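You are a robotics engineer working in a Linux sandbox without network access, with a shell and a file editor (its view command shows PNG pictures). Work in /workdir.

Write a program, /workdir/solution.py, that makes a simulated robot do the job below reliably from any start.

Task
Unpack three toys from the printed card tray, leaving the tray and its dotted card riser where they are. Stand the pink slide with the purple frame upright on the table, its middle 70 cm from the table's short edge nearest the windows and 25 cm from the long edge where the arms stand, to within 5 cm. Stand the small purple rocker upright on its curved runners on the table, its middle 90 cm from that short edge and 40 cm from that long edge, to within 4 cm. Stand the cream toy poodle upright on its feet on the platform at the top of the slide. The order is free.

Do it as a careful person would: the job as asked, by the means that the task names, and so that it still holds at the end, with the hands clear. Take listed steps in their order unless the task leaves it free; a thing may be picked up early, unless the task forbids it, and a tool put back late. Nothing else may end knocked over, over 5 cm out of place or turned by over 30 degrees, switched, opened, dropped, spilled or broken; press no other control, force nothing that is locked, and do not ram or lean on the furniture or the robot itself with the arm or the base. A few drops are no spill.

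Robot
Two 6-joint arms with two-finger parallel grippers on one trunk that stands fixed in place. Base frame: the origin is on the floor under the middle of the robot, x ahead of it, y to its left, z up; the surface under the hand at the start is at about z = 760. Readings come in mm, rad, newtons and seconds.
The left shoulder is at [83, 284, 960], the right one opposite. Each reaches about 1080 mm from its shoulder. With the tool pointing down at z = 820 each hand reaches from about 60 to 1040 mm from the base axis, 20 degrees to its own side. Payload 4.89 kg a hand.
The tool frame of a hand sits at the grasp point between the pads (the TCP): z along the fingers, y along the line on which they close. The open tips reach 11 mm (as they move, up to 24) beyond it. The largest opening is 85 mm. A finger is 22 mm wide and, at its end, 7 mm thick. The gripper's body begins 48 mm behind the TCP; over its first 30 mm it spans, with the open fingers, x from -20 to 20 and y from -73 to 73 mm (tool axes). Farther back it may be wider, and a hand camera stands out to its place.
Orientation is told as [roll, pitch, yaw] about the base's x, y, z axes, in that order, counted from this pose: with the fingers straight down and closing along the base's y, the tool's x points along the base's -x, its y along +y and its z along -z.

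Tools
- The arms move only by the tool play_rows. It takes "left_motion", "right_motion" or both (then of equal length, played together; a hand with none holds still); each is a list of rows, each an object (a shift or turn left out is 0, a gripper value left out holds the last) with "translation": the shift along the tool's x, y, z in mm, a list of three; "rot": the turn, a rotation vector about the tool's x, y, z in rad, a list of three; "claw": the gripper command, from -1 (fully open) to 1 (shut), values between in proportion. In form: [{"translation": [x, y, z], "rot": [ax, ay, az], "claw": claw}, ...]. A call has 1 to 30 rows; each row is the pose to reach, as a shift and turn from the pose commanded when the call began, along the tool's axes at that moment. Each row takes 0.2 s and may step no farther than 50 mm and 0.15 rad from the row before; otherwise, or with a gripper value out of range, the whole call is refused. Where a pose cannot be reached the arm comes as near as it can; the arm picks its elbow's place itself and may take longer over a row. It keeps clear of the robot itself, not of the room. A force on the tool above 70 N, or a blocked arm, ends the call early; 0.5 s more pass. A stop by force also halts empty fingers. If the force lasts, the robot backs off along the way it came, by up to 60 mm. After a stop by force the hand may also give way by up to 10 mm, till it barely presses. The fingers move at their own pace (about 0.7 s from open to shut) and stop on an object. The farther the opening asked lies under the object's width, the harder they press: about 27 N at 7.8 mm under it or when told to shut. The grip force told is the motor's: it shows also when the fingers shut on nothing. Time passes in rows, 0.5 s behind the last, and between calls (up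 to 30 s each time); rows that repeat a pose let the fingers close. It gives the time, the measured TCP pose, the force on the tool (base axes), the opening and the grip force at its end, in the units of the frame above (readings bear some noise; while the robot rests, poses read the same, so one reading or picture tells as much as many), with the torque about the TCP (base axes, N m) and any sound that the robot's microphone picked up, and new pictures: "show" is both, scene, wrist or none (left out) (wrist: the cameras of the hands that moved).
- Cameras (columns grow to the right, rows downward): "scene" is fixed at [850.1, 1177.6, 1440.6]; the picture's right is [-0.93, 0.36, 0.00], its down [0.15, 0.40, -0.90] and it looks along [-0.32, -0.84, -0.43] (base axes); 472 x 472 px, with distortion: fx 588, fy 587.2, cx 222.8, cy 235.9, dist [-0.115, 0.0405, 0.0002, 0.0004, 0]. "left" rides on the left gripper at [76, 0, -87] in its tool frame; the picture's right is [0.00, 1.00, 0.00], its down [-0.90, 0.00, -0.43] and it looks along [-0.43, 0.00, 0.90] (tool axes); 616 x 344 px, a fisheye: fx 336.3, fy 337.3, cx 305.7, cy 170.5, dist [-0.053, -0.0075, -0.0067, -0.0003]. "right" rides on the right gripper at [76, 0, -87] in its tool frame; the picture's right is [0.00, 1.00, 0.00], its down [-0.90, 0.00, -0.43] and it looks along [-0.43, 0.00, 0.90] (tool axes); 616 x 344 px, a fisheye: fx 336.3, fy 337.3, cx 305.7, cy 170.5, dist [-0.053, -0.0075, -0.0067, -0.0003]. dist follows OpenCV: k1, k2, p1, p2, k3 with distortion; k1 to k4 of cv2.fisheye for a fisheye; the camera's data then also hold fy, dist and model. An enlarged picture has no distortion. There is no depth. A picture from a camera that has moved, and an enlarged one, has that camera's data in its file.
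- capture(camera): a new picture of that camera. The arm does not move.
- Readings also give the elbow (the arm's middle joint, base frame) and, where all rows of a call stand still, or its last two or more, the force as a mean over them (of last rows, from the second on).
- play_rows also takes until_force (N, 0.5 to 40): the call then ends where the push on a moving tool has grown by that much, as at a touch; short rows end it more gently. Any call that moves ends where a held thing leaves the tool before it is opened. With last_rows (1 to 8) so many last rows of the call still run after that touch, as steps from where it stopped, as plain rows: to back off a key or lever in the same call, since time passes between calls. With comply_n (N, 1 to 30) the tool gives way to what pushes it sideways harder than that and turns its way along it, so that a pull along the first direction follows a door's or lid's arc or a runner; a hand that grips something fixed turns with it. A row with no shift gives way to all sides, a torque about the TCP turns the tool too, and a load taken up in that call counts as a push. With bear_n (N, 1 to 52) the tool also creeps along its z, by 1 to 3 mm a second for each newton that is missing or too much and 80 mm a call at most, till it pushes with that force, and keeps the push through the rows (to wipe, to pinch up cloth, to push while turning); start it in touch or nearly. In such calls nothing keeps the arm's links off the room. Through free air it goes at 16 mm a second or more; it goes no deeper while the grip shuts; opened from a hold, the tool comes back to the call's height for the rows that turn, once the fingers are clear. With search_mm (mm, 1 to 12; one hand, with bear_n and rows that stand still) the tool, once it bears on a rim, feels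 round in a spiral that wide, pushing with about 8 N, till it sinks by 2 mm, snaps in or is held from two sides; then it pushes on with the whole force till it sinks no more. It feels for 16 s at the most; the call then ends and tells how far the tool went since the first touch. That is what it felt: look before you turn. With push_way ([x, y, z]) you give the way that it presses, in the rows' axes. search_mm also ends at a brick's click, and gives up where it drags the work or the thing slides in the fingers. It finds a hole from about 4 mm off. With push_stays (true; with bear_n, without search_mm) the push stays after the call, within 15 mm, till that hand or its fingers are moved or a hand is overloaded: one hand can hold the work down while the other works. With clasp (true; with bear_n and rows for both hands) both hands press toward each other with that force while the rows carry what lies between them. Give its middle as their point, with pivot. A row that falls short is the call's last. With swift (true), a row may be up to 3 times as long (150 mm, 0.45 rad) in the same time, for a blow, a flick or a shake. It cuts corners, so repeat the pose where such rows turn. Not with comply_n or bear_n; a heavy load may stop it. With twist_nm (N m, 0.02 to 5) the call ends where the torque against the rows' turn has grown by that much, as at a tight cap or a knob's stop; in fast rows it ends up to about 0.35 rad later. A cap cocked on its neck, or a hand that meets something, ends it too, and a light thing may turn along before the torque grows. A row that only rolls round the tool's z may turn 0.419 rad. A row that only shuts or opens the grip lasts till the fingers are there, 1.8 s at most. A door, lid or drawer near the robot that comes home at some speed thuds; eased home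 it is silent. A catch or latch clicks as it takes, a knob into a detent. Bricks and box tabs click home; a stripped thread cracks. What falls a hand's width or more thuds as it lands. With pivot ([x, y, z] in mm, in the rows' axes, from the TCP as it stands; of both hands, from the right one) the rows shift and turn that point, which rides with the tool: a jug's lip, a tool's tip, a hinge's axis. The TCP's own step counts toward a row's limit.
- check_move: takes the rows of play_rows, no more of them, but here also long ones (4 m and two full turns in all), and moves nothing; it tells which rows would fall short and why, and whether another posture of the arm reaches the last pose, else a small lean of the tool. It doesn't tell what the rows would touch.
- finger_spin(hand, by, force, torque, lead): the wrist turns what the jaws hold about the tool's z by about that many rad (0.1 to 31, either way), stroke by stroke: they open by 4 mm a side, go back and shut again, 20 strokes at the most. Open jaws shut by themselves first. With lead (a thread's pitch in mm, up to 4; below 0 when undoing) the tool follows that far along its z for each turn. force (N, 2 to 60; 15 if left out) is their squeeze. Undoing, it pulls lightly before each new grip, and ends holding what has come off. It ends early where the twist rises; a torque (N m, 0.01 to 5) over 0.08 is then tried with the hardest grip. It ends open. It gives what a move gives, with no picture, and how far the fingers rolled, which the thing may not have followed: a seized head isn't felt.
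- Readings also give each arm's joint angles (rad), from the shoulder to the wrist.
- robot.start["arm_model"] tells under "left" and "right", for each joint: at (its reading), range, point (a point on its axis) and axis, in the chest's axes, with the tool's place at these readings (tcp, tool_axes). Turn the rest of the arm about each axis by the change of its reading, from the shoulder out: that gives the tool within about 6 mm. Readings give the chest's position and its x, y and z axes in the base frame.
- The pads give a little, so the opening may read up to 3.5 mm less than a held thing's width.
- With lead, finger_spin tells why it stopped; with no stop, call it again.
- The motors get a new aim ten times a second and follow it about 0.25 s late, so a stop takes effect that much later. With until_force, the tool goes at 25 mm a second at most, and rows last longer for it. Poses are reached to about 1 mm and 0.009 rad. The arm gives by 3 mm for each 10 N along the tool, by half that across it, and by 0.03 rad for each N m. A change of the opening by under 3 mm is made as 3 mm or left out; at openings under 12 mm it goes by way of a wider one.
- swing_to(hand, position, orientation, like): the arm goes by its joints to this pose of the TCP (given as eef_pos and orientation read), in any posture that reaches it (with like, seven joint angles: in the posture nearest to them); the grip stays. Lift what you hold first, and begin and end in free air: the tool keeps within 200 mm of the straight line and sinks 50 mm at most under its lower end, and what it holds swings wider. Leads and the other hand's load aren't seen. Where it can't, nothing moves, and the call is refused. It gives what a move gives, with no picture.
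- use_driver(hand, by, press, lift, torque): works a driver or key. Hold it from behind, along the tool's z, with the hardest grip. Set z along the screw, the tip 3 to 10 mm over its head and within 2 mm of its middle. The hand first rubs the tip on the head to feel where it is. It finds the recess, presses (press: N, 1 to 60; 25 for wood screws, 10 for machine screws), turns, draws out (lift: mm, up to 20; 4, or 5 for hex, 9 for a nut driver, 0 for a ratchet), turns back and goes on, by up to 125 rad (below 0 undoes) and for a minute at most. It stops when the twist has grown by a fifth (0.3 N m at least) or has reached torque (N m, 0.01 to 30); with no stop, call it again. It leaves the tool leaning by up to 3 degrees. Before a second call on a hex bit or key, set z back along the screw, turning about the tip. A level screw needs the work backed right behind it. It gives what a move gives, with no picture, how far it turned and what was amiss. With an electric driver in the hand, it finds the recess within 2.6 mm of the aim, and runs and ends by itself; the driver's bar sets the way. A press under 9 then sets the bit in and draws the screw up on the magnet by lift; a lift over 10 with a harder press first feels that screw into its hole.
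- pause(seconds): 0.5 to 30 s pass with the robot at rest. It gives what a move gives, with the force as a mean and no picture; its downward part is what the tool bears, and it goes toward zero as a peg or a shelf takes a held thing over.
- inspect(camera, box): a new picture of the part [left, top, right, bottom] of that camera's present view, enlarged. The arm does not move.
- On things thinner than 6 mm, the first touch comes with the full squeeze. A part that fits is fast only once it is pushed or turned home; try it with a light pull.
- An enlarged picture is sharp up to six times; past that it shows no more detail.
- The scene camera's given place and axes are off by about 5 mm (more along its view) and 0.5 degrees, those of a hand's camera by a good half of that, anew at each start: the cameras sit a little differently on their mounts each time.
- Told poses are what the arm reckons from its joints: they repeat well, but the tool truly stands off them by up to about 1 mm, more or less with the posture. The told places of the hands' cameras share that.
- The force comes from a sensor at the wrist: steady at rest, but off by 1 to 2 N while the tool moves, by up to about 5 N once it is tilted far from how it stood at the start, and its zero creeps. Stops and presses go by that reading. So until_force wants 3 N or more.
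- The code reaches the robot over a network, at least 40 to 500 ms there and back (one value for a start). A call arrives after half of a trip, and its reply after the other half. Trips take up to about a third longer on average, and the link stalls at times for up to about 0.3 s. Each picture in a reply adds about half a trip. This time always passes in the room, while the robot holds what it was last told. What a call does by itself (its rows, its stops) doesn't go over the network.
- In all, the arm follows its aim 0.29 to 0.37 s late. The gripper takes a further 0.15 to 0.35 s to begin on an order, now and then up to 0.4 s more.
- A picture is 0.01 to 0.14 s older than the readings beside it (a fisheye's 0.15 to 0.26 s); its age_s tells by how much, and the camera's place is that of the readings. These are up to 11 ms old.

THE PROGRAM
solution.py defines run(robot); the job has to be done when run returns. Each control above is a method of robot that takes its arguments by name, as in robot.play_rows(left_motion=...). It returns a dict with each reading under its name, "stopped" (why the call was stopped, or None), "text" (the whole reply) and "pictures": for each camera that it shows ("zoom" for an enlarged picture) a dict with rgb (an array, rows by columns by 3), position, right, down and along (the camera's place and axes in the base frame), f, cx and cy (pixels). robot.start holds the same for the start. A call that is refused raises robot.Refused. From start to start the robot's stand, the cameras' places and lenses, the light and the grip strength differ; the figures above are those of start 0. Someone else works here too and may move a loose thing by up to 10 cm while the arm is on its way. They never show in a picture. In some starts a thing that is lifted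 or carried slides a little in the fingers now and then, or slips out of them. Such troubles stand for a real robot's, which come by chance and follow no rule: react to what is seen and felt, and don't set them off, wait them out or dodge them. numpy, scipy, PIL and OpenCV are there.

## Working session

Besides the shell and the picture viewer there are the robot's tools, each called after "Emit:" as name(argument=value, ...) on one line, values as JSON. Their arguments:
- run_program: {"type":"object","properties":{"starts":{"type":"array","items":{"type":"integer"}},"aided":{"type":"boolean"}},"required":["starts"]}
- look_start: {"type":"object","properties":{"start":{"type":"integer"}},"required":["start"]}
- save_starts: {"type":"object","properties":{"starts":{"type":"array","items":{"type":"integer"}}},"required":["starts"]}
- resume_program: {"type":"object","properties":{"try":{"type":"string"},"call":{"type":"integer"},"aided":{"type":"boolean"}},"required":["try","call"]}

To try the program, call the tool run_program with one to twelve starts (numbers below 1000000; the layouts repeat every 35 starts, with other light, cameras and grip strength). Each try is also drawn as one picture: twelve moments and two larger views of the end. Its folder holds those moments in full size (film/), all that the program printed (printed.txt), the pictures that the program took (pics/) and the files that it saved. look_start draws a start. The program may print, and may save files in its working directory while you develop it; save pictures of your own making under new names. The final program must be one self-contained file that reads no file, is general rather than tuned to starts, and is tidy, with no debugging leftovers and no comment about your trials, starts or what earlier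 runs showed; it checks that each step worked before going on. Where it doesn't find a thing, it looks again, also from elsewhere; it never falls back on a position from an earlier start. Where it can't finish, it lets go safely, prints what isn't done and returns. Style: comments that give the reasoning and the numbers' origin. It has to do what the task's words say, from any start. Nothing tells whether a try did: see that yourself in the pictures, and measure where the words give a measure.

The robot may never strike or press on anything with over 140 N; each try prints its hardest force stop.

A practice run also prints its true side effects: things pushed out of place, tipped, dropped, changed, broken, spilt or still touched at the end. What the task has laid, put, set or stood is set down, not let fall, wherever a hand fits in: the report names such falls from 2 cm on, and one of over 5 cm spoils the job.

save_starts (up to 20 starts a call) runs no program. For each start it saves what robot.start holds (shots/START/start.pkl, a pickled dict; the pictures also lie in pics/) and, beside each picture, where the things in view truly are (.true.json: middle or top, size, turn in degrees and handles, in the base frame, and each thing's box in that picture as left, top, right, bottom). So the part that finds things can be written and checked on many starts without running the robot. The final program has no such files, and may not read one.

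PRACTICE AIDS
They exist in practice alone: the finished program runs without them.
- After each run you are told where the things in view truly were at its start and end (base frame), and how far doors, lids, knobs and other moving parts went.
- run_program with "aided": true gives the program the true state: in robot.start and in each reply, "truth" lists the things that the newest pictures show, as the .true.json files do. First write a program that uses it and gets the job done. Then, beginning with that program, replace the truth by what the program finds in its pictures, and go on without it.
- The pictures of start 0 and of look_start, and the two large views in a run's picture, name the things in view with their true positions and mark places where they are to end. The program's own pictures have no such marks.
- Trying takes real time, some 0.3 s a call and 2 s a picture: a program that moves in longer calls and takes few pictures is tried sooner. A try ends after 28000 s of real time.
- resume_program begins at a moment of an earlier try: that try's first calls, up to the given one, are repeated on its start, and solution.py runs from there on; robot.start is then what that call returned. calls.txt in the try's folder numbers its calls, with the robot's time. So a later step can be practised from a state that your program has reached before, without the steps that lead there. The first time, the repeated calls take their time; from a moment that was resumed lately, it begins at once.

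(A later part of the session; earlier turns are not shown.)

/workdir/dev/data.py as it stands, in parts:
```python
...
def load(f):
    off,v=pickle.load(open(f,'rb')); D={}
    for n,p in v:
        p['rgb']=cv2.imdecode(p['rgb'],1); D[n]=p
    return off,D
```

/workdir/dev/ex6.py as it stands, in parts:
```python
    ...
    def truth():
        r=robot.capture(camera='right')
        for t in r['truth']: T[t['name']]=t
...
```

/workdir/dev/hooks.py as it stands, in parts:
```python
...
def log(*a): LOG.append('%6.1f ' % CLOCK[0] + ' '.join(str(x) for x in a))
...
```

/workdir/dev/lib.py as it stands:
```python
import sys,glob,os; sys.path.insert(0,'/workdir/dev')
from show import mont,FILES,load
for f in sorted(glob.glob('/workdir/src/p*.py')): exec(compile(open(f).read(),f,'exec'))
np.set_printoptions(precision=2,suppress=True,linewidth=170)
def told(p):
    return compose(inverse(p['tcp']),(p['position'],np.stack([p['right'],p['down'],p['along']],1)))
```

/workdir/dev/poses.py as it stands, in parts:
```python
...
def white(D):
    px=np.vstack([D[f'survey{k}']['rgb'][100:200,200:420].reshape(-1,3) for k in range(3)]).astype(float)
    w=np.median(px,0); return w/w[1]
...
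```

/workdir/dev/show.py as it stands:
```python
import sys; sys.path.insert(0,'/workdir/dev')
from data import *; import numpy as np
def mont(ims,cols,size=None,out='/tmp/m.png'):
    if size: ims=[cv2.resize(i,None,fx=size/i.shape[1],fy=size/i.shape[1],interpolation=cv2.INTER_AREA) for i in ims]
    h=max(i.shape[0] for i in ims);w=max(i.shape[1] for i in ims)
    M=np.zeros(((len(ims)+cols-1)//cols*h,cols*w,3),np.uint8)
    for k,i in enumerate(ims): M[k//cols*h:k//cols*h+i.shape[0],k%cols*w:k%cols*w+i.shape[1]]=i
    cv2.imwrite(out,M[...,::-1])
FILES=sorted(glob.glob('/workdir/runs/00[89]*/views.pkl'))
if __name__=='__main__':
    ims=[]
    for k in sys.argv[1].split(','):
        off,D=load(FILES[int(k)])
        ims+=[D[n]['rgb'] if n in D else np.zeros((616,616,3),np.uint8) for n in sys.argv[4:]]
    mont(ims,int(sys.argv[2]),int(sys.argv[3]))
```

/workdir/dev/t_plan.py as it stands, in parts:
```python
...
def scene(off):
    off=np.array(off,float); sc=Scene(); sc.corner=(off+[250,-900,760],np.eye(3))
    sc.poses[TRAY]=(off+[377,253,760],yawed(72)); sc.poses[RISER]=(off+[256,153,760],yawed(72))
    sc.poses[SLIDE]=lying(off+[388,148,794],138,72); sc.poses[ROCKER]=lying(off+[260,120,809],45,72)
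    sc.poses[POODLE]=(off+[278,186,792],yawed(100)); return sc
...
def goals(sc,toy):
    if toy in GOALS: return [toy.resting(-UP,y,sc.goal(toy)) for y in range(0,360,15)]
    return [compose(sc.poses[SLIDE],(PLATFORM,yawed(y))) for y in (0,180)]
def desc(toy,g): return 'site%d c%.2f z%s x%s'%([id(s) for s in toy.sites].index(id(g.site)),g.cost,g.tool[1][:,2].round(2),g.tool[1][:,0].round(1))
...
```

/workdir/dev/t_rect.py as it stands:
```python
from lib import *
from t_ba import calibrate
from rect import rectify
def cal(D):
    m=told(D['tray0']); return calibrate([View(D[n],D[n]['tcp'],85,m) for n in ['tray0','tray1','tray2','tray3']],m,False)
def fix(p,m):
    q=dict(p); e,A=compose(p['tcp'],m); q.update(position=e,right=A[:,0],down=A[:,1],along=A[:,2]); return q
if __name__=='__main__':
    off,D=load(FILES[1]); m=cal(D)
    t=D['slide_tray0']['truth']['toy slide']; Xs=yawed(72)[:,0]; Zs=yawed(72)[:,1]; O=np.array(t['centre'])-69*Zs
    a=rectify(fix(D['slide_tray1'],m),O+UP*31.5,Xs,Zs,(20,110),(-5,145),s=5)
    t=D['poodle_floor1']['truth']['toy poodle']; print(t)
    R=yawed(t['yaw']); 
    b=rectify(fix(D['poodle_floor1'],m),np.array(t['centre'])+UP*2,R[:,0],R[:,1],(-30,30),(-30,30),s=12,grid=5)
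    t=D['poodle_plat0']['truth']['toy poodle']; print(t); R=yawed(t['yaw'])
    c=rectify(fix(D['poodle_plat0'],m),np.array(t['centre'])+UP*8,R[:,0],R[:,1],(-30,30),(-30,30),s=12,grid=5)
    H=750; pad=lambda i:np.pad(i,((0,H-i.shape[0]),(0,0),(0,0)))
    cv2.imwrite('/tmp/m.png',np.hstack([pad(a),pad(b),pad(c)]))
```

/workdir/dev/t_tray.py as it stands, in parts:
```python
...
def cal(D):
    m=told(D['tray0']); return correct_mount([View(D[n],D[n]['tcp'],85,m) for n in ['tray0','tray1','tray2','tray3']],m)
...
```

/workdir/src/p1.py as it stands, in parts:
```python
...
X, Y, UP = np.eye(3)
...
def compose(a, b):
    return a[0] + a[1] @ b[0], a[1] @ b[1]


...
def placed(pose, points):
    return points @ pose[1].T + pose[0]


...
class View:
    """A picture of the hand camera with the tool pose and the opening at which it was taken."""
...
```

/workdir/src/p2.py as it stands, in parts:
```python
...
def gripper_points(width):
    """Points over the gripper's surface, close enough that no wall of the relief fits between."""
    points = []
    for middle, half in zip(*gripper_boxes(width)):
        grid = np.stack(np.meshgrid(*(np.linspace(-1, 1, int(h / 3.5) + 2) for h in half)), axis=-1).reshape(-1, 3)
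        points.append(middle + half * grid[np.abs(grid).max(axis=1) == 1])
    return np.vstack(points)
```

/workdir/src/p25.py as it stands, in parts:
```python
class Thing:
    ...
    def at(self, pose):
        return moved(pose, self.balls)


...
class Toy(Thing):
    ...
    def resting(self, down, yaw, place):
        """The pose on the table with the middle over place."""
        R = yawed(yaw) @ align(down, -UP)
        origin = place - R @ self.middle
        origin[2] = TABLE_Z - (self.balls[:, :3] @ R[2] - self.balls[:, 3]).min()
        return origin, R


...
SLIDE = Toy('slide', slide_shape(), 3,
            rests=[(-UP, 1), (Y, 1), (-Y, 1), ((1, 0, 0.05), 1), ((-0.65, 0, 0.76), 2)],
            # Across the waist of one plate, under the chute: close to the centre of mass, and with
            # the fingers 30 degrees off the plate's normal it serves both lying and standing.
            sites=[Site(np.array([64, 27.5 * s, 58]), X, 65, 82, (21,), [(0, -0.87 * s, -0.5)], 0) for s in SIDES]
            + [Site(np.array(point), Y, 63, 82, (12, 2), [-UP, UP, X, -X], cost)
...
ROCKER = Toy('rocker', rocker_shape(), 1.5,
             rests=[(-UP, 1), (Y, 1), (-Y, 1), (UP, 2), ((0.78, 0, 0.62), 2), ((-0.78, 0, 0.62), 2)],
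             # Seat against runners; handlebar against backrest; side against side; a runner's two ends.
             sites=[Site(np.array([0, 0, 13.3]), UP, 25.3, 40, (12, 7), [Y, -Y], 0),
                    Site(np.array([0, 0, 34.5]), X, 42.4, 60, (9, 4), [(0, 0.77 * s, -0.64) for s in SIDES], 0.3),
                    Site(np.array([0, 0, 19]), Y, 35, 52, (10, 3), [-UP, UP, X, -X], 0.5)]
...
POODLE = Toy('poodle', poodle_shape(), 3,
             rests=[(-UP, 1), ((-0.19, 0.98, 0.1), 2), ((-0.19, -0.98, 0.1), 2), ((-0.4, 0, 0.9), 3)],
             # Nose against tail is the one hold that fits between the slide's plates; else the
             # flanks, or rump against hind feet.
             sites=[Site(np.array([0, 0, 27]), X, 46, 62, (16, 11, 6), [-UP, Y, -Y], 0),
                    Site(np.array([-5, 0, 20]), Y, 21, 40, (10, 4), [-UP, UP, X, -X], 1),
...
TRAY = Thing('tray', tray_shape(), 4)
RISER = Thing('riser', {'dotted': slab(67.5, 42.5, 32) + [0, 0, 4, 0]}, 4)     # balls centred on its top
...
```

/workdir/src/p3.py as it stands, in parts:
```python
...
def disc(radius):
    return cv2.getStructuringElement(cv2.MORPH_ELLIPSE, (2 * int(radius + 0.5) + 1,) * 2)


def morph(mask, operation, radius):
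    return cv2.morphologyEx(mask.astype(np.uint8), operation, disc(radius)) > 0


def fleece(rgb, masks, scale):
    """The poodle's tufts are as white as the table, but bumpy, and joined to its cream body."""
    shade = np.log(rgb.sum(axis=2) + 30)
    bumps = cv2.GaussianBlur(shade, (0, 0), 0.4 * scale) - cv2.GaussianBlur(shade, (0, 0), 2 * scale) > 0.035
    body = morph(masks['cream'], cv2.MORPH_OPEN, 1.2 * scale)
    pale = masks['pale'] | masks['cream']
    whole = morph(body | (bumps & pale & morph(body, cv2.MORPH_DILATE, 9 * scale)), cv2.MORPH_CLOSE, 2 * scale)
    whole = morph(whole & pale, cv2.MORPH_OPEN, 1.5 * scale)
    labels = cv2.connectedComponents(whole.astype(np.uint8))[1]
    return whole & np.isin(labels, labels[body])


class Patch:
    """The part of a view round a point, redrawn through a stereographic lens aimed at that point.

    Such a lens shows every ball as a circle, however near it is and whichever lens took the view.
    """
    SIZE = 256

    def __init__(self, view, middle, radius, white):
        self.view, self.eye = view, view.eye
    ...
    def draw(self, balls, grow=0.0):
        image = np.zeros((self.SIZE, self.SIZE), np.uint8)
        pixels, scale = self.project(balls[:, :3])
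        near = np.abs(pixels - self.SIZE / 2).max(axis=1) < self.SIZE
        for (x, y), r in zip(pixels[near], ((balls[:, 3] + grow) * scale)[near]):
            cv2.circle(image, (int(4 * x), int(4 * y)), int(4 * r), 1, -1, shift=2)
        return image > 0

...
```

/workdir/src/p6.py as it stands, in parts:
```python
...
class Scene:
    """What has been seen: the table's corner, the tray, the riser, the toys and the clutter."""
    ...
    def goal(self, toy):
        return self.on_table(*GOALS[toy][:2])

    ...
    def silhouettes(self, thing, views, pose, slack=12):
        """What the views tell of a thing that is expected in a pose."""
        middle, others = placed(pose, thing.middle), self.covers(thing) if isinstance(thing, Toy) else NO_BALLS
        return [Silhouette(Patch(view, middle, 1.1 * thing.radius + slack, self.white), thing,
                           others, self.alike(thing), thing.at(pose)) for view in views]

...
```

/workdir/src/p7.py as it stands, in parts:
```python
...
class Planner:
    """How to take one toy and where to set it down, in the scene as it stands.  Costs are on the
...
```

```bash
cd /workdir/runs/011_start0; ls; cut -c1-170 log.txt | head -150
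```

```text
calls.txt
film
film.png
log.txt
pics
printed.txt
rec.pkl
solution.py
  27.2 corner (array([ 245., -905.,  760.]), np.float64(0.0))
  27.2 tray True [(array([375.3, 250.4]), 72, [377.0, 253.0, 808.0]), (array([253.8, 151. ]), 72, [256.0, 153.0, 777.0])]
  34.5    check: fall short: row 16, 17, 18, 19, 20, 21 (row 16: the arm would meet the other arm; short by 6.0 mm and 0.087 ra
  34.5    no go [ 261.8  209.6 1037.2] -35
  51.4    no go [ 390.2  218.4 1037.2] -135
  57.7 corner (array([ 245., -905.,  760.]), np.float64(0.0))
  57.7 tray False [(array([375.3, 250.4]), 72, [377.0, 253.0, 808.0]), (array([253.8, 151. ]), 72, [256.0, 153.0, 777.0])]
  57.7  identify @0 slide 4 c0.17 [389 149 794] y73 t89 | err [1 1 0] y+1 t89/90
  57.7  identify @1 rocker 4 c0.11 [260 119 810] y72 t89 | err [ 0 -1  1] y+0 t89/89
  57.7  identify @2 poodle 4 c0.17 [278 187 811] y101 t0 | err [0 1 0] y+1 t0/0
  85.5  identify @3 slide 3 c0.15 [388 149 794] y73 t89 | err [0 1 0] y+1 t89/90
  95.5  confirm @4 slide c0.19 [387 150 794] y73 t89 | err [-1  2  0] y+1 t89/90
 101.1   grip 0 -> 64.8 26.9 z 819.3
 101.1 PICK slide site 0 z [ 0.  9. -5.] x [-0.  5.  9.] c0.0 True
 105.5   in_hand @5 CHANGED w 63.6 [595  81 835] y73 t88 | err [-4  1  4] y+1 t88/89
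 105.5   replan [ 495 -205  829] y45 t0 
 108.9   in_hand @6 same w 63.6 [569   2 871] y72 t65 | err [-2  2  6] y+0 t65/66
 111.9   in_hand @7 same w 63.6 [541 -86 884] y68 t37 | err [0 1 7] y+0 t37/38
 115.0   in_hand @8 same w 63.6 [ 510 -167  880] y55 t11 | err [ 3 -1  6] y+0 t11/12
 117.4   in_hand @9 same w 63.6 [ 495 -205  868] y45 t0 | err [ 3 -3  5] y+0 t0/1
 123.7    #71 stop: stopped in row 26 (right hand): the force on the tool change F [0.4, -2.8, 4.8] at [556.2, -174.9, 823.1]
 125.2   grip 82 -> 82.4 0.1 z 823.1
 127.2 SET slide [ 495 -206  835] y45 t0 
 150.1  identify @10 slide 3 c0.18 [ 491 -203  829] y43 t0 | err [-1  2  0] y-2 t0/0
 150.1    check: fall short: row 19, 20 (row 19: joint 6 at its end (1 is at the shoulder); short by 2.0 mm and 0.593 rad; anot
 150.1    no go [ 260.8  186.6 1020.9] -90
 170.8  identify @11 rocker 3 c0.11 [260 120 810] y72 t89 | err [0 0 1] y+0 t89/89
 186.5  confirm @12 rocker c0.13 [259 120 810] y72 t89 | err [-1  0  1] y+0 t89/89
 191.5   grip 0 -> 25.2 26.6 z 822.6
 191.5 PICK rocker site 0 z [ 0. 10.  0.] x [-10.   0.   0.] c0.0 True
 195.5   in_hand @13 same w 25.2 [424 128 812] y72 t89 | err [1 1 1] y+0 t89/91
 199.8   in_hand @14 same w 25.2 [609  28 798] y51 t90 | err [1 1 0] y+0 t90/91
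 202.0   in_hand @15 same w 25.2 [645  -5 793] y40 t90 | err [1 0 1] y+0 t90/91
 205.7    #113 stop: stopped in row 13 (right hand): the force on the tool change F [0.5, 0.1, 1.4] at [650.5, -11.7, 790.7]
 207.1   grip 40 -> 40.4 0.0 z 790.7
 209.2 SET rocker [645  -5 778] y40 t90 
 236.3  identify @16 rocker 3 c0.12 [644  -5 778] y39 t90 | err [1 0 1] y+0 t90/89
 246.4  confirm @17 rocker c0.14 [642  -1 778] y43 t90 | err [-1  4  1] y+4 t90/89
 252.1   grip 0 -> 42.4 26.5 z 792.5
 252.1 PICK rocker site 1 z [ 0.  8. -6.] x [-0.  6.  8.] c0.7 True
 254.7   in_hand @18 same w 42.8 [644 -10 806] y50 t62 | err [ 0 -1  1] y+0 t62/62
 257.8   in_hand @19 same w 42.8 [642  -9 803] y64 t26 | err [ 0 -1  1] y+1 t26/26
 260.6   in_hand @20 same w 42.8 [645  -6 797] y60 t0 | err [ 1 -2 -1] y+0 t0/4
 264.4    #143 stop: stopped in row 13 (right hand): the force on the tool change F [0.1, -2.6, 4.2] at [658.2, -12.5, 806.3]
 265.9   grip 60 -> 60.4 0.0 z 806.3
 267.9 SET rocker [645  -6 783] y60 t0 
 289.2  identify @21 rocker 3 c0.11 [645  -4 782] y60 t0 | err [ 1  0 -1] y+0 t0/4
 289.2    check: fall short: row 17, 18, 19 (row 17: the arm would meet the other arm; short by 16.0 mm and 0.105 rad; no clear
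 289.2    no go [ 278.3  254.6 1022.4] -90
 302.3    check: fall short: row 18, 19, 20, 21, 22, 23, 24, 25 (row 18: the arm would meet the other arm; short by 6.0 mm and 
 302.3    no go [ 230.2  235.1 1022.4] -45
 307.2  identify @22 poodle 3 c0.14 [278 187 811] y100 t0 | err [0 0 0] y+0 t0/0
 313.4  confirm @23 poodle c0.15 [278 187 811] y101 t0 | err [0 0 0] y+1 t0/0
 318.8   grip 0 -> 46.0 26.8 z 830.2
 318.8 PICK poodle site 0 z [  0.  -0. -10.] x [ 0. 10. -0.] c0.4 True
 322.9   in_hand @24 same w 46.0 [500 113 814] y100 t0 | err [ 0  0 -1] y+0 t0/0
 327.5   in_hand @25 CHANGED w 46.0 [521 -49 906] y67 t5 | err [-9  4 13] y+0 t5/0
 327.5   replan [645 195 779] y120 t0 
 332.0   in_hand @26 CHANGED w 46.0 [576  82 869] y95 t26 | err [-23  -4  30] y+2 t26/5
 332.0   replan NONE
 342.8    #187 stop: stopped in row 18 (right hand): the force on the tool change F [-0.1, -0.1, 1.2] at [596.1, 83.8, 797.9]
 344.2   grip 62 -> 62.4 0.0 z 797.9
 346.3 SET poodle [575  81 810] y95 t26 
 371.4  identify @27 poodle 3 c0.14 [599  85 779] y93 t0 | err [1 1 0] y+1 t0/0
 371.4    check: fall short: row 19, 20 (row 19: joint 6 at its end (1 is at the shoulder); short by 2.0 mm and 1.134 rad; anot
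 371.4    no go [645.5  63.5 993. ] -90
 395.0  identify @28 rocker 3 c0.10 [645  -4 782] y61 t0 | err [ 1  0 -1] y+1 t0/4
 401.9  confirm @29 poodle c0.15 [598  85 779] y93 t0 | err [0 1 0] y+1 t0/0
 407.6   grip 0 -> 46.0 27.1 z 798.6
 407.6 PICK poodle site 0 z [  0.  -0. -10.] x [ 0. 10. -0.] c0.4 True
 411.4   in_hand @30 same w 44.8 [561 -61 913] y64 t0 | err [ 1 -1  0] y+13 t0/4
 415.2   in_hand @31 CHANGED w 44.8 [ 536 -162  892] y43 t42 | err [ 1 -1 11] y+13 t42/4
 415.2   replan [645 195 779] y20 t42 
 419.8   in_hand @32 CHANGED w 44.8 [577   4 880] y34 t0 | err [-5  8 17] y+14 t0/4
 419.8   replan NONE
 434.8    #233 stop: stopped in row 9 (right hand): the force on the tool changed F [0.4, -0.3, 0.7] at [583.2, -5.8, 798.7]
 436.5   grip 62 -> 62.4 0.1 z 798.7
 438.5 SET poodle [576   4 797] y34 t0 
 458.2  identify @33 poodle 3 c0.12 [584  -5 779] y21 t0 | err [1 0 0] y+1 t0/0
 489.9  identify @34 slide 3 c0.18 [ 492 -203  829] y43 t0 | err [0 2 0] y-2 t0/0
 489.9    check: fall short: row 17, 18 (row 17: joint 6 at its end (1 is at the shoulder); short by 1.0 mm and 1.152 rad; anot
 489.9    no go [645.3  63.8 993. ] -90
 510.9  identify @35 rocker 3 c0.10 [645  -4 782] y61 t0 | err [ 1  0 -1] y+1 t0/4
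 524.6  confirm @36 poodle c0.07 [584  -6 779] y21 t0 | err [ 1 -1  0] y+1 t0/0
 530.3   grip 0 -> 46.0 27.3 z 802.6
 530.3 PICK poodle site 0 z [ 0. -3. -9.] x [ 0. -9.  3.] c1.3 True
 533.4   in_hand @37 CHANGED w 46.0 [573 -37 837] y-7 t7 | err [-1 -5 16] y+1 t7/7
 533.4   replan NONE
 541.9    #287 stop: stopped in row 6 (right hand): the force on the tool changed F [0.1, 1.1, 0.6] at [573.2, -29.4, 804.2]
 543.7   grip 62 -> 61.6 0.1 z 804.2
 545.7 SET poodle [573 -38 797] y-7 t7 
 575.9  identify @38 poodle 3 c0.16 [575 -31 779] y-8 t0 | err [1 0 0] y+0 t0/0
 575.9    check: fall short: row 19, 20 (row 19: joint 6 at its end (1 is at the shoulder); short by 1.0 mm and 1.326 rad; anot
 575.9    no go [ 492.1 -135.2 1040.1] -90
 599.2  identify @39 slide 3 c0.14 [ 494 -205  829] y45 t0 | err [2 0 0] y+0 t0/0
 620.2  identify @40 rocker 3 c0.10 [645  -4 782] y61 t0 | err [ 1  0 -1] y+1 t0/4
 620.2    check: fall short: row 20, 21 (row 20: joint 6 at its end (1 is at the shoulder); short by 2.0 mm and 1.065 rad; anot
 620.2    check: fall short: row 19, 20, 21 (row 19: joint 6 at its end (1 is at the shoulder); short by 2.0 mm and 1.222 rad; 
 620.2    check: fall short: row 20, 21, 22 (row 20: joint 6 at its end (1 is at the shoulder); short by 1.0 mm and 1.082 rad; 
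 626.1  confirm @41 poodle c0.12 [574 -31 779] y-8 t0 | err [0 0 0] y+0 t0/0
 631.7   grip 0 -> 46.0 26.2 z 803.6
 631.7 PICK poodle site 0 z [  0.  -2. -10.] x [  0. -10.   2.] c1.0 True
 635.8   in_hand @42 CHANGED w 46.0 [ 553 -126  950] y28 t3 | err [ 4 -6 18] y+0 t3/1
 635.8   replan NONE
 640.1    #343 stop: stopped in row 16 (right hand): the force on the tool change F [-0.4, 1.1, 0.7] at [547.0, -116.9, 936.9]
 641.6    #344 heard: thud
 641.6   grip 62 -> 61.6 0.1 z 937.0
 643.6 SET poodle [ 552 -127  930] y28 t3 
 643.6    check: fall short: row 19, 20, 21, 22 (row 19: joint 6 at its end (1 is at the shoulder); short by 2.0 mm and 1.641 r
 643.6    no go [ 552.3  -59.  1141.7] -90
 667.8  identify @43 poodle 3 c0.97 [ 672 -146  771] y-152 t95 | err [0 0 1] y+0 t95/96
 689.3  identify @44 slide 3 c0.16 [ 493 -205  829] y45 t0 | err [1 0 0] y+0 t0/0
 689.3    check: fall short: row 17, 18 (row 17: joint 6 at its end (1 is at the shoulder); short by 1.0 mm and 1.152 rad; anot
 689.3    no go [645.4  63.6 993. ] -90
 710.2  identify @45 rocker 3 c0.09 [645  -4 782] y61 t0 | err [ 1  0 -1] y+1 t0/4
 710.2 NO MOVE poodle
 731.8  identify @46 slide 3 c0.18 [ 491 -204  829] y44 t0 | err [-1  1  0] y-1 t0/0
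 731.8    check: fall short: row 17, 18 (row 17: joint 6 at its end (1 is at the shoulder); short by 1.0 mm and 1.152 rad; anot
 731.8    no go [645.3  63.4 993. ] -90
 752.7  identify @47 rocker 3 c0.09 [645  -4 782] y61 t0 | err [ 1  0 -1] y+1 t0/4
 774.4  identify @48 poodle 3 c0.17 [ 672 -146  771] y-152 t95 | err [0 0 1] y+0 t95/96
 774.4 NO MOVE poodle
 774.4    check: fall short: row 20, 21 (row 20: joint 6 at its end (1 is at the shoulder); short by 1.0 mm and 1.326 rad; anot
 774.4    no go [ 491.2 -136.3 1040.1] -90
 798.8  identify @49 slide 3 c0.15 [ 493 -204  829] y45 t0 | err [1 1 0] y+0 t0/0
 819.9  identify @50 rocker 3 c0.12 [645  -5 782] y61 t0 | err [ 1 -1 -1] y+1 t0/4
 819.9    check: fall short: row 19, 20 (row 19: joint 6 at its end (1 is at the shoulder); short by 2.0 mm and 1.326 rad; anot
 819.9    no go [672.4 -78.5 982.2] -90
 843.3  identify @51 poodle 3 c0.16 [ 671 -146  771] y-152 t95 | err [-1  0  1] y+0 t95/96
 843.3 NO MOVE poodle
 865.8  identify @52 slide 3 c0.18 [ 493 -205  829] y45 t0 | err [1 0 0] y+0 t0/0
 892.3  identify @53 rocker 3 c0.12 [645  -5 782] y61 t0 | err [ 1 -1 -1] y+1 t0/4
 892.3    check: fall short: row 19, 20 (row 19: joint 6 at its end (1 is at the shoulder); short by 1.0 mm and 1.326 rad; anot
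 892.3    no go [672.1 -78.7 982.2] -90
 915.7  identify @54 poodle 3 c0.16 [ 671 -146  771] y-152 t95 | err [-1  0  1] y+0 t95/96
 915.7 NO MOVE poodle
 918.6 end cpu 57
```

```bash
cd /workdir; cat > dev/rec.py <<'EOF'
from lib import *
import pickle
TH={t.name:t for t in (SLIDE,ROCKER,POODLE,TRAY,RISER)}
HT={'slide':138,'rocker':45,'poodle':38}
class Rec:
    def __init__(s,run):
        s.dir=glob.glob(f'/workdir/runs/{run}*')[0]; s.d=pickle.load(open(s.dir+'/rec.pkl','rb')); s.calls=s.d['calls']
    def view(s,k):
        v=s.d['views'][k]; p=dict(v['picture']); p['rgb']=cv2.imdecode(p['rgb'],1); V=View(p,v['tool'],v['width'],v['mount']); V.truth=v['truth']; V.no=k; return V
    def call(s,k):
        c=s.calls[k]; sc=Scene(); sc.white=c['white']; sc.poses={TH[n]:p for n,p in c['poses'].items()}
        return sc,TH[c['toy']],[s.view(i) for i in c['views'] if i is not None],c['extra']
def overlay(s,*poses):
    p=s.patch; im=np.clip(p.rgb,0,255).astype(np.uint8)
    for m,c in [(s.seen,(0,255,0)),(p.hidden,(0,0,255))]+[(p.draw(s.thing.at(q)),c) for q,c in zip(poses,((255,255,0),(255,0,0)))]:
        cs,_=cv2.findContours(m.astype(np.uint8),cv2.RETR_LIST,cv2.CHAIN_APPROX_NONE); cv2.drawContours(im,cs,-1,c,1)
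    return im
EOF
cd dev; python3 - <<'EOF'
from rec import *
R=Rec('011_start0'); ims=[]; ims2=[]
for k in (24,25,30,31,37,42,5,9):
    sc,toy,V,ex=R.call(k); pose=compose(V[0].tool,ex[0]) if k!=9 else compose(V[0].tool,R.call(5)[3][0])
    s=sc.silhouettes(toy,V,pose,0.3*toy.radius+12)[0]
    ims.append(overlay(s,pose)); ims2.append(np.clip(s.patch.rgb,0,255).astype(np.uint8))
mont(ims[:4]+ims2[:4]+ims[4:]+ims2[4:],4,300)
EOF
```

```text
(no output)
```

View /tmp/m.png

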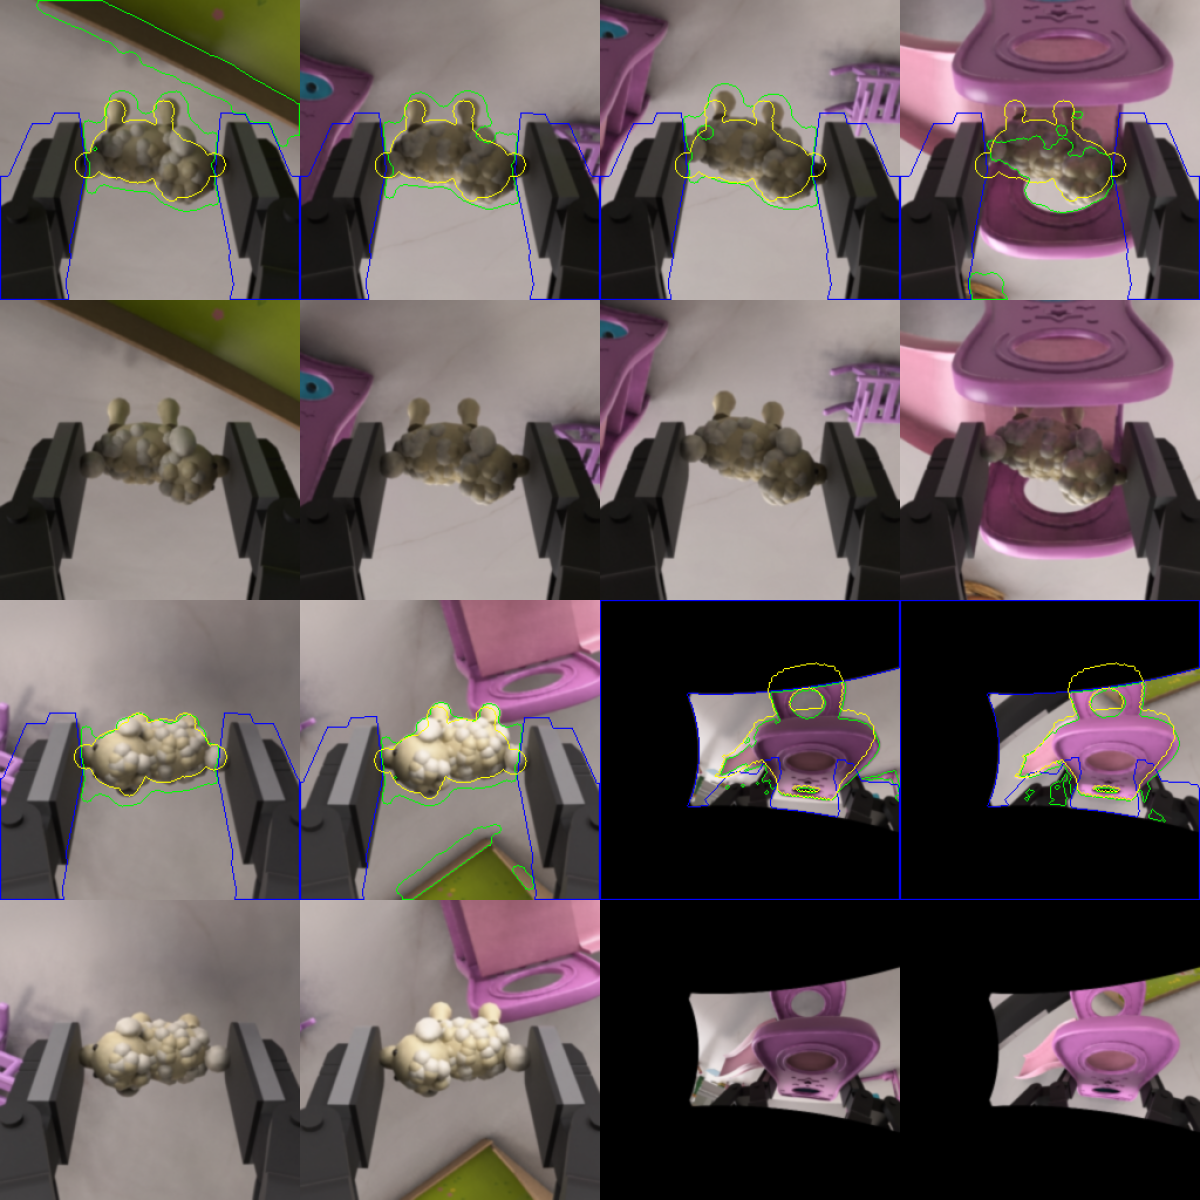

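```bash
cd /workdir/dev; cat > t_fl.py <<'EOF'
from rec import *
import lib, sys
from poses import white,truepose
from t_tray import cal
def fleece2(rgb, masks, scale):
    shade = cv2.GaussianBlur(np.log(rgb.sum(axis=2) + 30), (0, 0), 0.3 * scale)
    bumps = cv2.morphologyEx(shade, cv2.MORPH_TOPHAT, disc(4.5 * scale)) > 0.05
    body = morph(masks['cream'], cv2.MORPH_OPEN, 1.2 * scale)
    pale = masks['pale'] | masks['cream']
    whole = morph(body | (bumps & pale & morph(body, cv2.MORPH_DILATE, 9 * scale)), cv2.MORPH_CLOSE, 2.5 * scale)
    whole = morph(whole & pale, cv2.MORPH_OPEN, 1.5 * scale)
    labels = cv2.connectedComponents(whole.astype(np.uint8))[1]
    return whole & np.isin(labels, labels[body])
items=[]
R=Rec('011_start0')
for k in (25,31,42,27,48):
    sc,toy,V,ex=R.call(k); items.append((V[0],np.array(V[0].truth['toy poodle']['centre']),sc.white))
for f,names in ((1,'poodle_plat0 poodle_floor0'),(2,'poodle_lift poodle_floor1 poodle_plat1'),(3,'poodle_over poodle_floor0 poodle_tray0'),(4,'poodle_lift poodle_floor0'),(5,'poodle_lift poodle_floor0 poodle_plat0'),(6,'poodle_lift poodle_floor0 poodle_plat0')):
    if f>=len(FILES): continue
    off,D=load(FILES[f]); m=cal(D); w=white(D)
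    for n in names.split():
        if n in D and 'toy poodle' in D[n]['truth']: p=D[n]; items.append((View(p,p['tcp'],p['width'],m),np.array(p['truth']['toy poodle']['centre']),w))
ims=[]
for v,c,w in items:
    p=Patch(v,c,48,w); im=np.clip(p.rgb,0,255).astype(np.uint8)
    for m,col in ((p.masks['fleece'],(255,0,0)),(fleece2(p.rgb,p.masks,p.scale),(0,255,0))):
        cs,_=cv2.findContours(m.astype(np.uint8),cv2.RETR_LIST,cv2.CHAIN_APPROX_NONE); cv2.drawContours(im,cs,-1,col,1)
    ims.append(im)
mont(ims,5,256)
EOF
python3 t_fl.py
```

```text
(no output)
```

View /tmp/m.png

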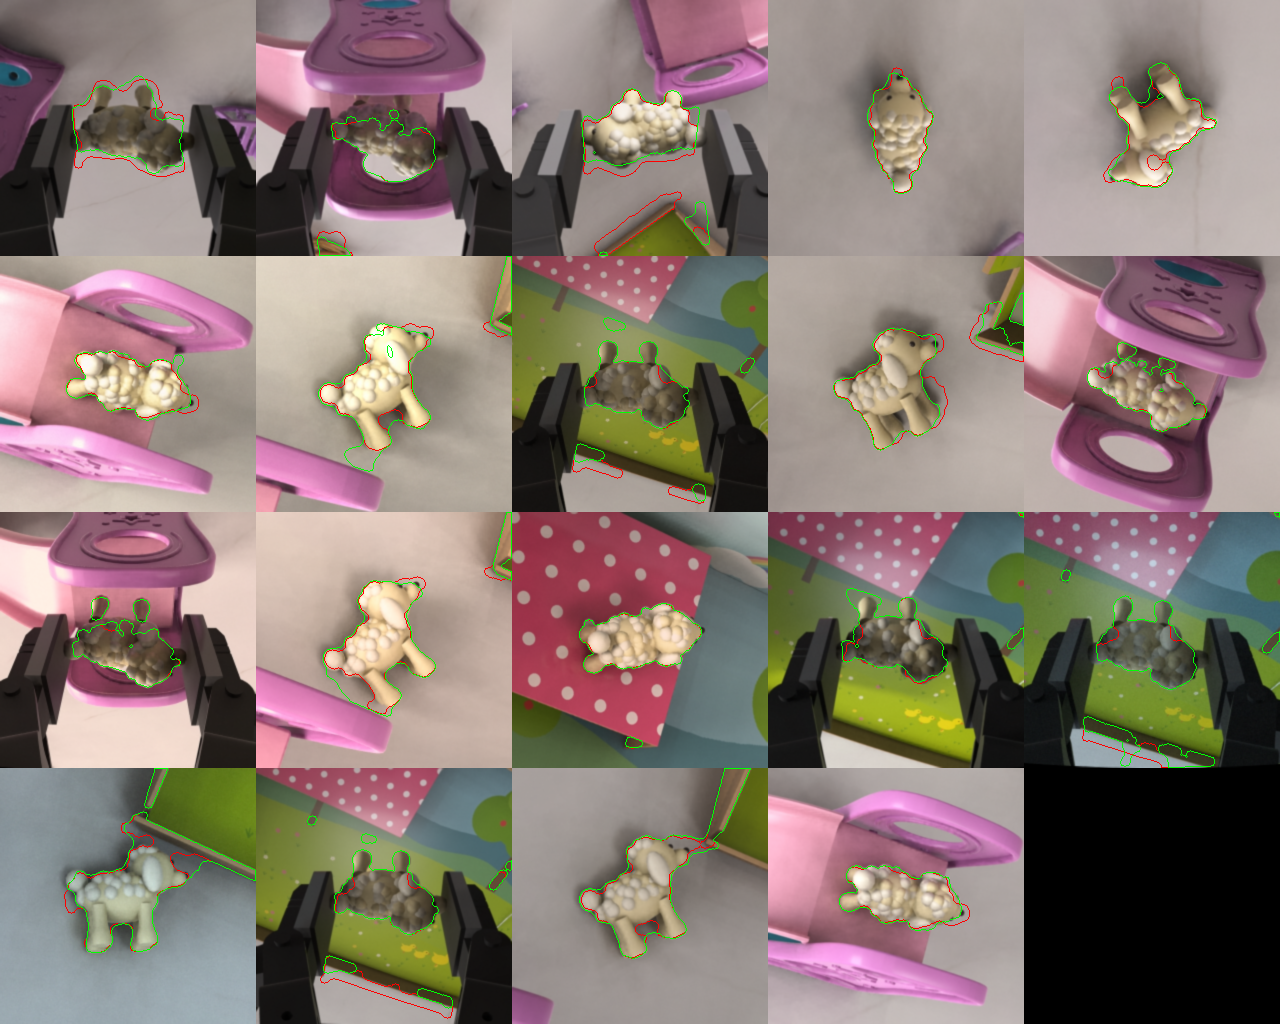

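```bash
cd /workdir; python3 - <<'EOF'
p='/workdir/src/p3.py'; s=open(p).read()
a=s.index("def fleece("); b=s.index("class Patch")
s=s[:a]+'''def fleece(rgb, masks, scale):
    """The poodle's tufts are as white as the table, but they are small bright and dark spots
    (under 9 mm across) next to its cream body.  scale: pixels per mm."""
    shade = cv2.GaussianBlur(np.log(rgb.sum(axis=2) + 30), (0, 0), 0.3 * scale)
    spots = ((cv2.morphologyEx(shade, cv2.MORPH_TOPHAT, disc(4.5 * scale)) > 0.05)
             | (cv2.morphologyEx(shade, cv2.MORPH_BLACKHAT, disc(2.5 * scale)) > 0.1))
    body = morph(masks['cream'], cv2.MORPH_OPEN, 1.2 * scale)
    pale = masks['pale'] | masks['cream']
    whole = morph(body | (spots & pale & morph(body, cv2.MORPH_DILATE, 9 * scale)), cv2.MORPH_CLOSE, 2.2 * scale)
    whole = morph(whole & pale, cv2.MORPH_OPEN, 1.5 * scale)
    labels = cv2.connectedComponents(whole.astype(np.uint8))[1]
    return whole & np.isin(labels, labels[body])


'''+s[b:]
open(p,'w').write(s)
EOF
cd dev; python3 t_fl.py; cat > t_p2.py <<'EOF'
from t_plan import *
sc=scene([0,0,0]); sc.poses[SLIDE]=SLIDE.resting(-UP,45,sc.goal(SLIDE)); sc.poses[ROCKER]=ROCKER.resting(-UP,60,sc.goal(ROCKER))
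toy=POODLE
pose=toy.resting(toy.rests[1][0],30,np.array([520,-20,760.])); sc.poses[toy]=pose
pl=Planner(sc,toy,goals(sc,toy)); up=toy.resting(-UP,30,np.array([520,-20,760.]))
print(placed(pose,toy.sites[0].point))
for g in toy.grasps:
    if g.site is toy.sites[0] and 0.55<abs(g.tool[1][1,2])<0.9 and (pose[1]@g.tool[1][:,2])[2]<0:
        r=[]
        for P in (pose,up):
            t=compose(P,g.tool); pts=placed(t,gripper_points(46)); loc=gripper_points(46); z=pts[:,2]-760
            r.append((round(z[loc[:,2]>-20].min(),1),round(z[loc[:,2]<=-20].min(),1)))
        print(desc(toy,g),r)
EOF
python3 t_p2.py | sed 's/np.float64//g'
```

```text
[514.98 -14.22 770.27]
site0 c0.75 z[0.   0.87 0.5 ] x[ 0.  -0.5  0.9] [((-14.2), (17.7)), ((2.2), (-104.1))]
site0 c0.75 z[0.   0.87 0.5 ] x[ 0.   0.5 -0.9] [((-14.2), (17.7)), ((2.2), (-119.2))]
site0 c0.75 z[ 0.    0.87 -0.5 ] x[-0.   0.5  0.9] [((-14.5), (11.3)), ((9.5), (20.8))]
site0 c0.75 z[ 0.    0.87 -0.5 ] x[ 0.  -0.5 -0.9] [((-14.5), (11.3)), ((9.5), (-14.8))]
site0 c1.00 z[0.   0.77 0.64] x[ 0.  -0.6  0.8] [((-14.5), (12.2)), ((-0.0), (-128.4))]
site0 c1.00 z[0.   0.77 0.64] x[ 0.   0.6 -0.8] [((-14.5), (12.2)), ((-0.0), (-128.4))]
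site0 c1.00 z[ 0.    0.64 -0.77] x[-0.   0.8  0.6] [((-13.2), (-26.1)), ((7.7), (37.1))]
site0 c1.00 z[ 0.    0.64 -0.77] x[ 0.  -0.8 -0.6] [((-13.2), (-0.8)), ((7.7), (29.3))]
site0 c1.00 z[ 0.    0.77 -0.64] x[-0.   0.6  0.8] [((-14.1), (-4.5)), ((8.3), (31.0))]
site0 c1.00 z[ 0.    0.77 -0.64] x[ 0.  -0.6 -0.8] [((-14.1), (5.3)), ((8.3), (6.9))]
site0 c1.15 z[0.   0.87 0.5 ] x[ 0.  -0.5  0.9] [((-9.7), (22.2)), ((-0.3), (-106.6))]
site0 c1.15 z[0.   0.87 0.5 ] x[ 0.   0.5 -0.9] [((-9.7), (22.2)), ((-0.3), (-121.7))]
site0 c1.15 z[ 0.    0.87 -0.5 ] x[-0.   0.5  0.9] [((-10.5), (15.3)), ((12.0), (23.3))]
site0 c1.15 z[ 0.    0.87 -0.5 ] x[ 0.  -0.5 -0.9] [((-10.5), (15.3)), ((12.0), (-12.3))]
site0 c1.25 z[0.   0.64 0.77] x[ 0.  -0.8  0.6] [((-14.2), (6.3)), ((-1.4), (-147.9))]
site0 c1.25 z[0.   0.64 0.77] x[ 0.   0.8 -0.6] [((-14.2), (-0.8)), ((-1.4), (-147.9))]
site0 c1.40 z[0.   0.77 0.64] x[ 0.  -0.6  0.8] [((-10.4), (16.3)), ((-3.2), (-131.6))]
site0 c1.40 z[0.   0.77 0.64] x[ 0.   0.6 -0.8] [((-10.4), (16.3)), ((-3.2), (-131.6))]
site0 c1.40 z[ 0.    0.64 -0.77] x[-0.   0.8  0.6] [((-10.4), (-23.4)), ((11.5), (41.0))]
site0 c1.40 z[ 0.    0.64 -0.77] x[ 0.  -0.8 -0.6] [((-10.4), (2.0)), ((11.5), (33.1))]
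site0 c1.40 z[ 0.    0.77 -0.64] x[-0.   0.6  0.8] [((-10.7), (-1.0)), ((11.5), (34.2))]
site0 c1.40 z[ 0.    0.77 -0.64] x[ 0.  -0.6 -0.8] [((-10.7), (8.8)), ((11.5), (10.2))]
site0 c1.55 z[0.   0.87 0.5 ] x[ 0.  -0.5  0.9] [((-5.2), (26.7)), ((-2.8), (-109.1))]
site0 c1.55 z[0.   0.87 0.5 ] x[ 0.   0.5 -0.9] [((-5.2), (26.7)), ((-2.8), (-124.2))]
site0 c1.55 z[ 0.    0.87 -0.5 ] x[-0.   0.5  0.9] [((-6.5), (19.3)), ((14.5), (25.8))]
site0 c1.55 z[ 0.    0.87 -0.5 ] x[ 0.  -0.5 -0.9] [((-6.5), (19.3)), ((14.5), (-9.8))]
site0 c1.65 z[0.   0.64 0.77] x[ 0.  -0.8  0.6] [((-10.7), (9.9)), ((-5.2), (-151.7))]
site0 c1.65 z[0.   0.64 0.77] x[ 0.   0.8 -0.6] [((-10.7), (2.7)), ((-5.2), (-151.7))]
site0 c1.80 z[0.   0.77 0.64] x[ 0.  -0.6  0.8] [((-6.4), (20.4)), ((-6.4), (-134.8))]
site0 c1.80 z[0.   0.77 0.64] x[ 0.   0.6 -0.8] [((-6.4), (20.4)), ((-6.4), (-134.8))]
site0 c1.80 z[ 0.    0.64 -0.77] x[-0.   0.8  0.6] [((-7.7), (-20.6)), ((15.3), (44.8))]
site0 c1.80 z[ 0.    0.64 -0.77] x[ 0.  -0.8 -0.6] [((-7.7), (4.7)), ((15.3), (37.0))]
site0 c1.80 z[ 0.    0.77 -0.64] x[-0.   0.6  0.8] [((-7.3), (2.4)), ((14.7), (37.4))]
site0 c1.80 z[ 0.    0.77 -0.64] x[ 0.  -0.6 -0.8] [((-7.3), (12.2)), ((14.7), (13.4))]
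site0 c2.05 z[0.   0.64 0.77] x[ 0.  -0.8  0.6] [((-7.2), (13.4)), ((-9.1), (-155.5))]
site0 c2.05 z[0.   0.64 0.77] x[ 0.   0.8 -0.6] [((-7.2), (6.2)), ((-9.1), (-155.5))]
```

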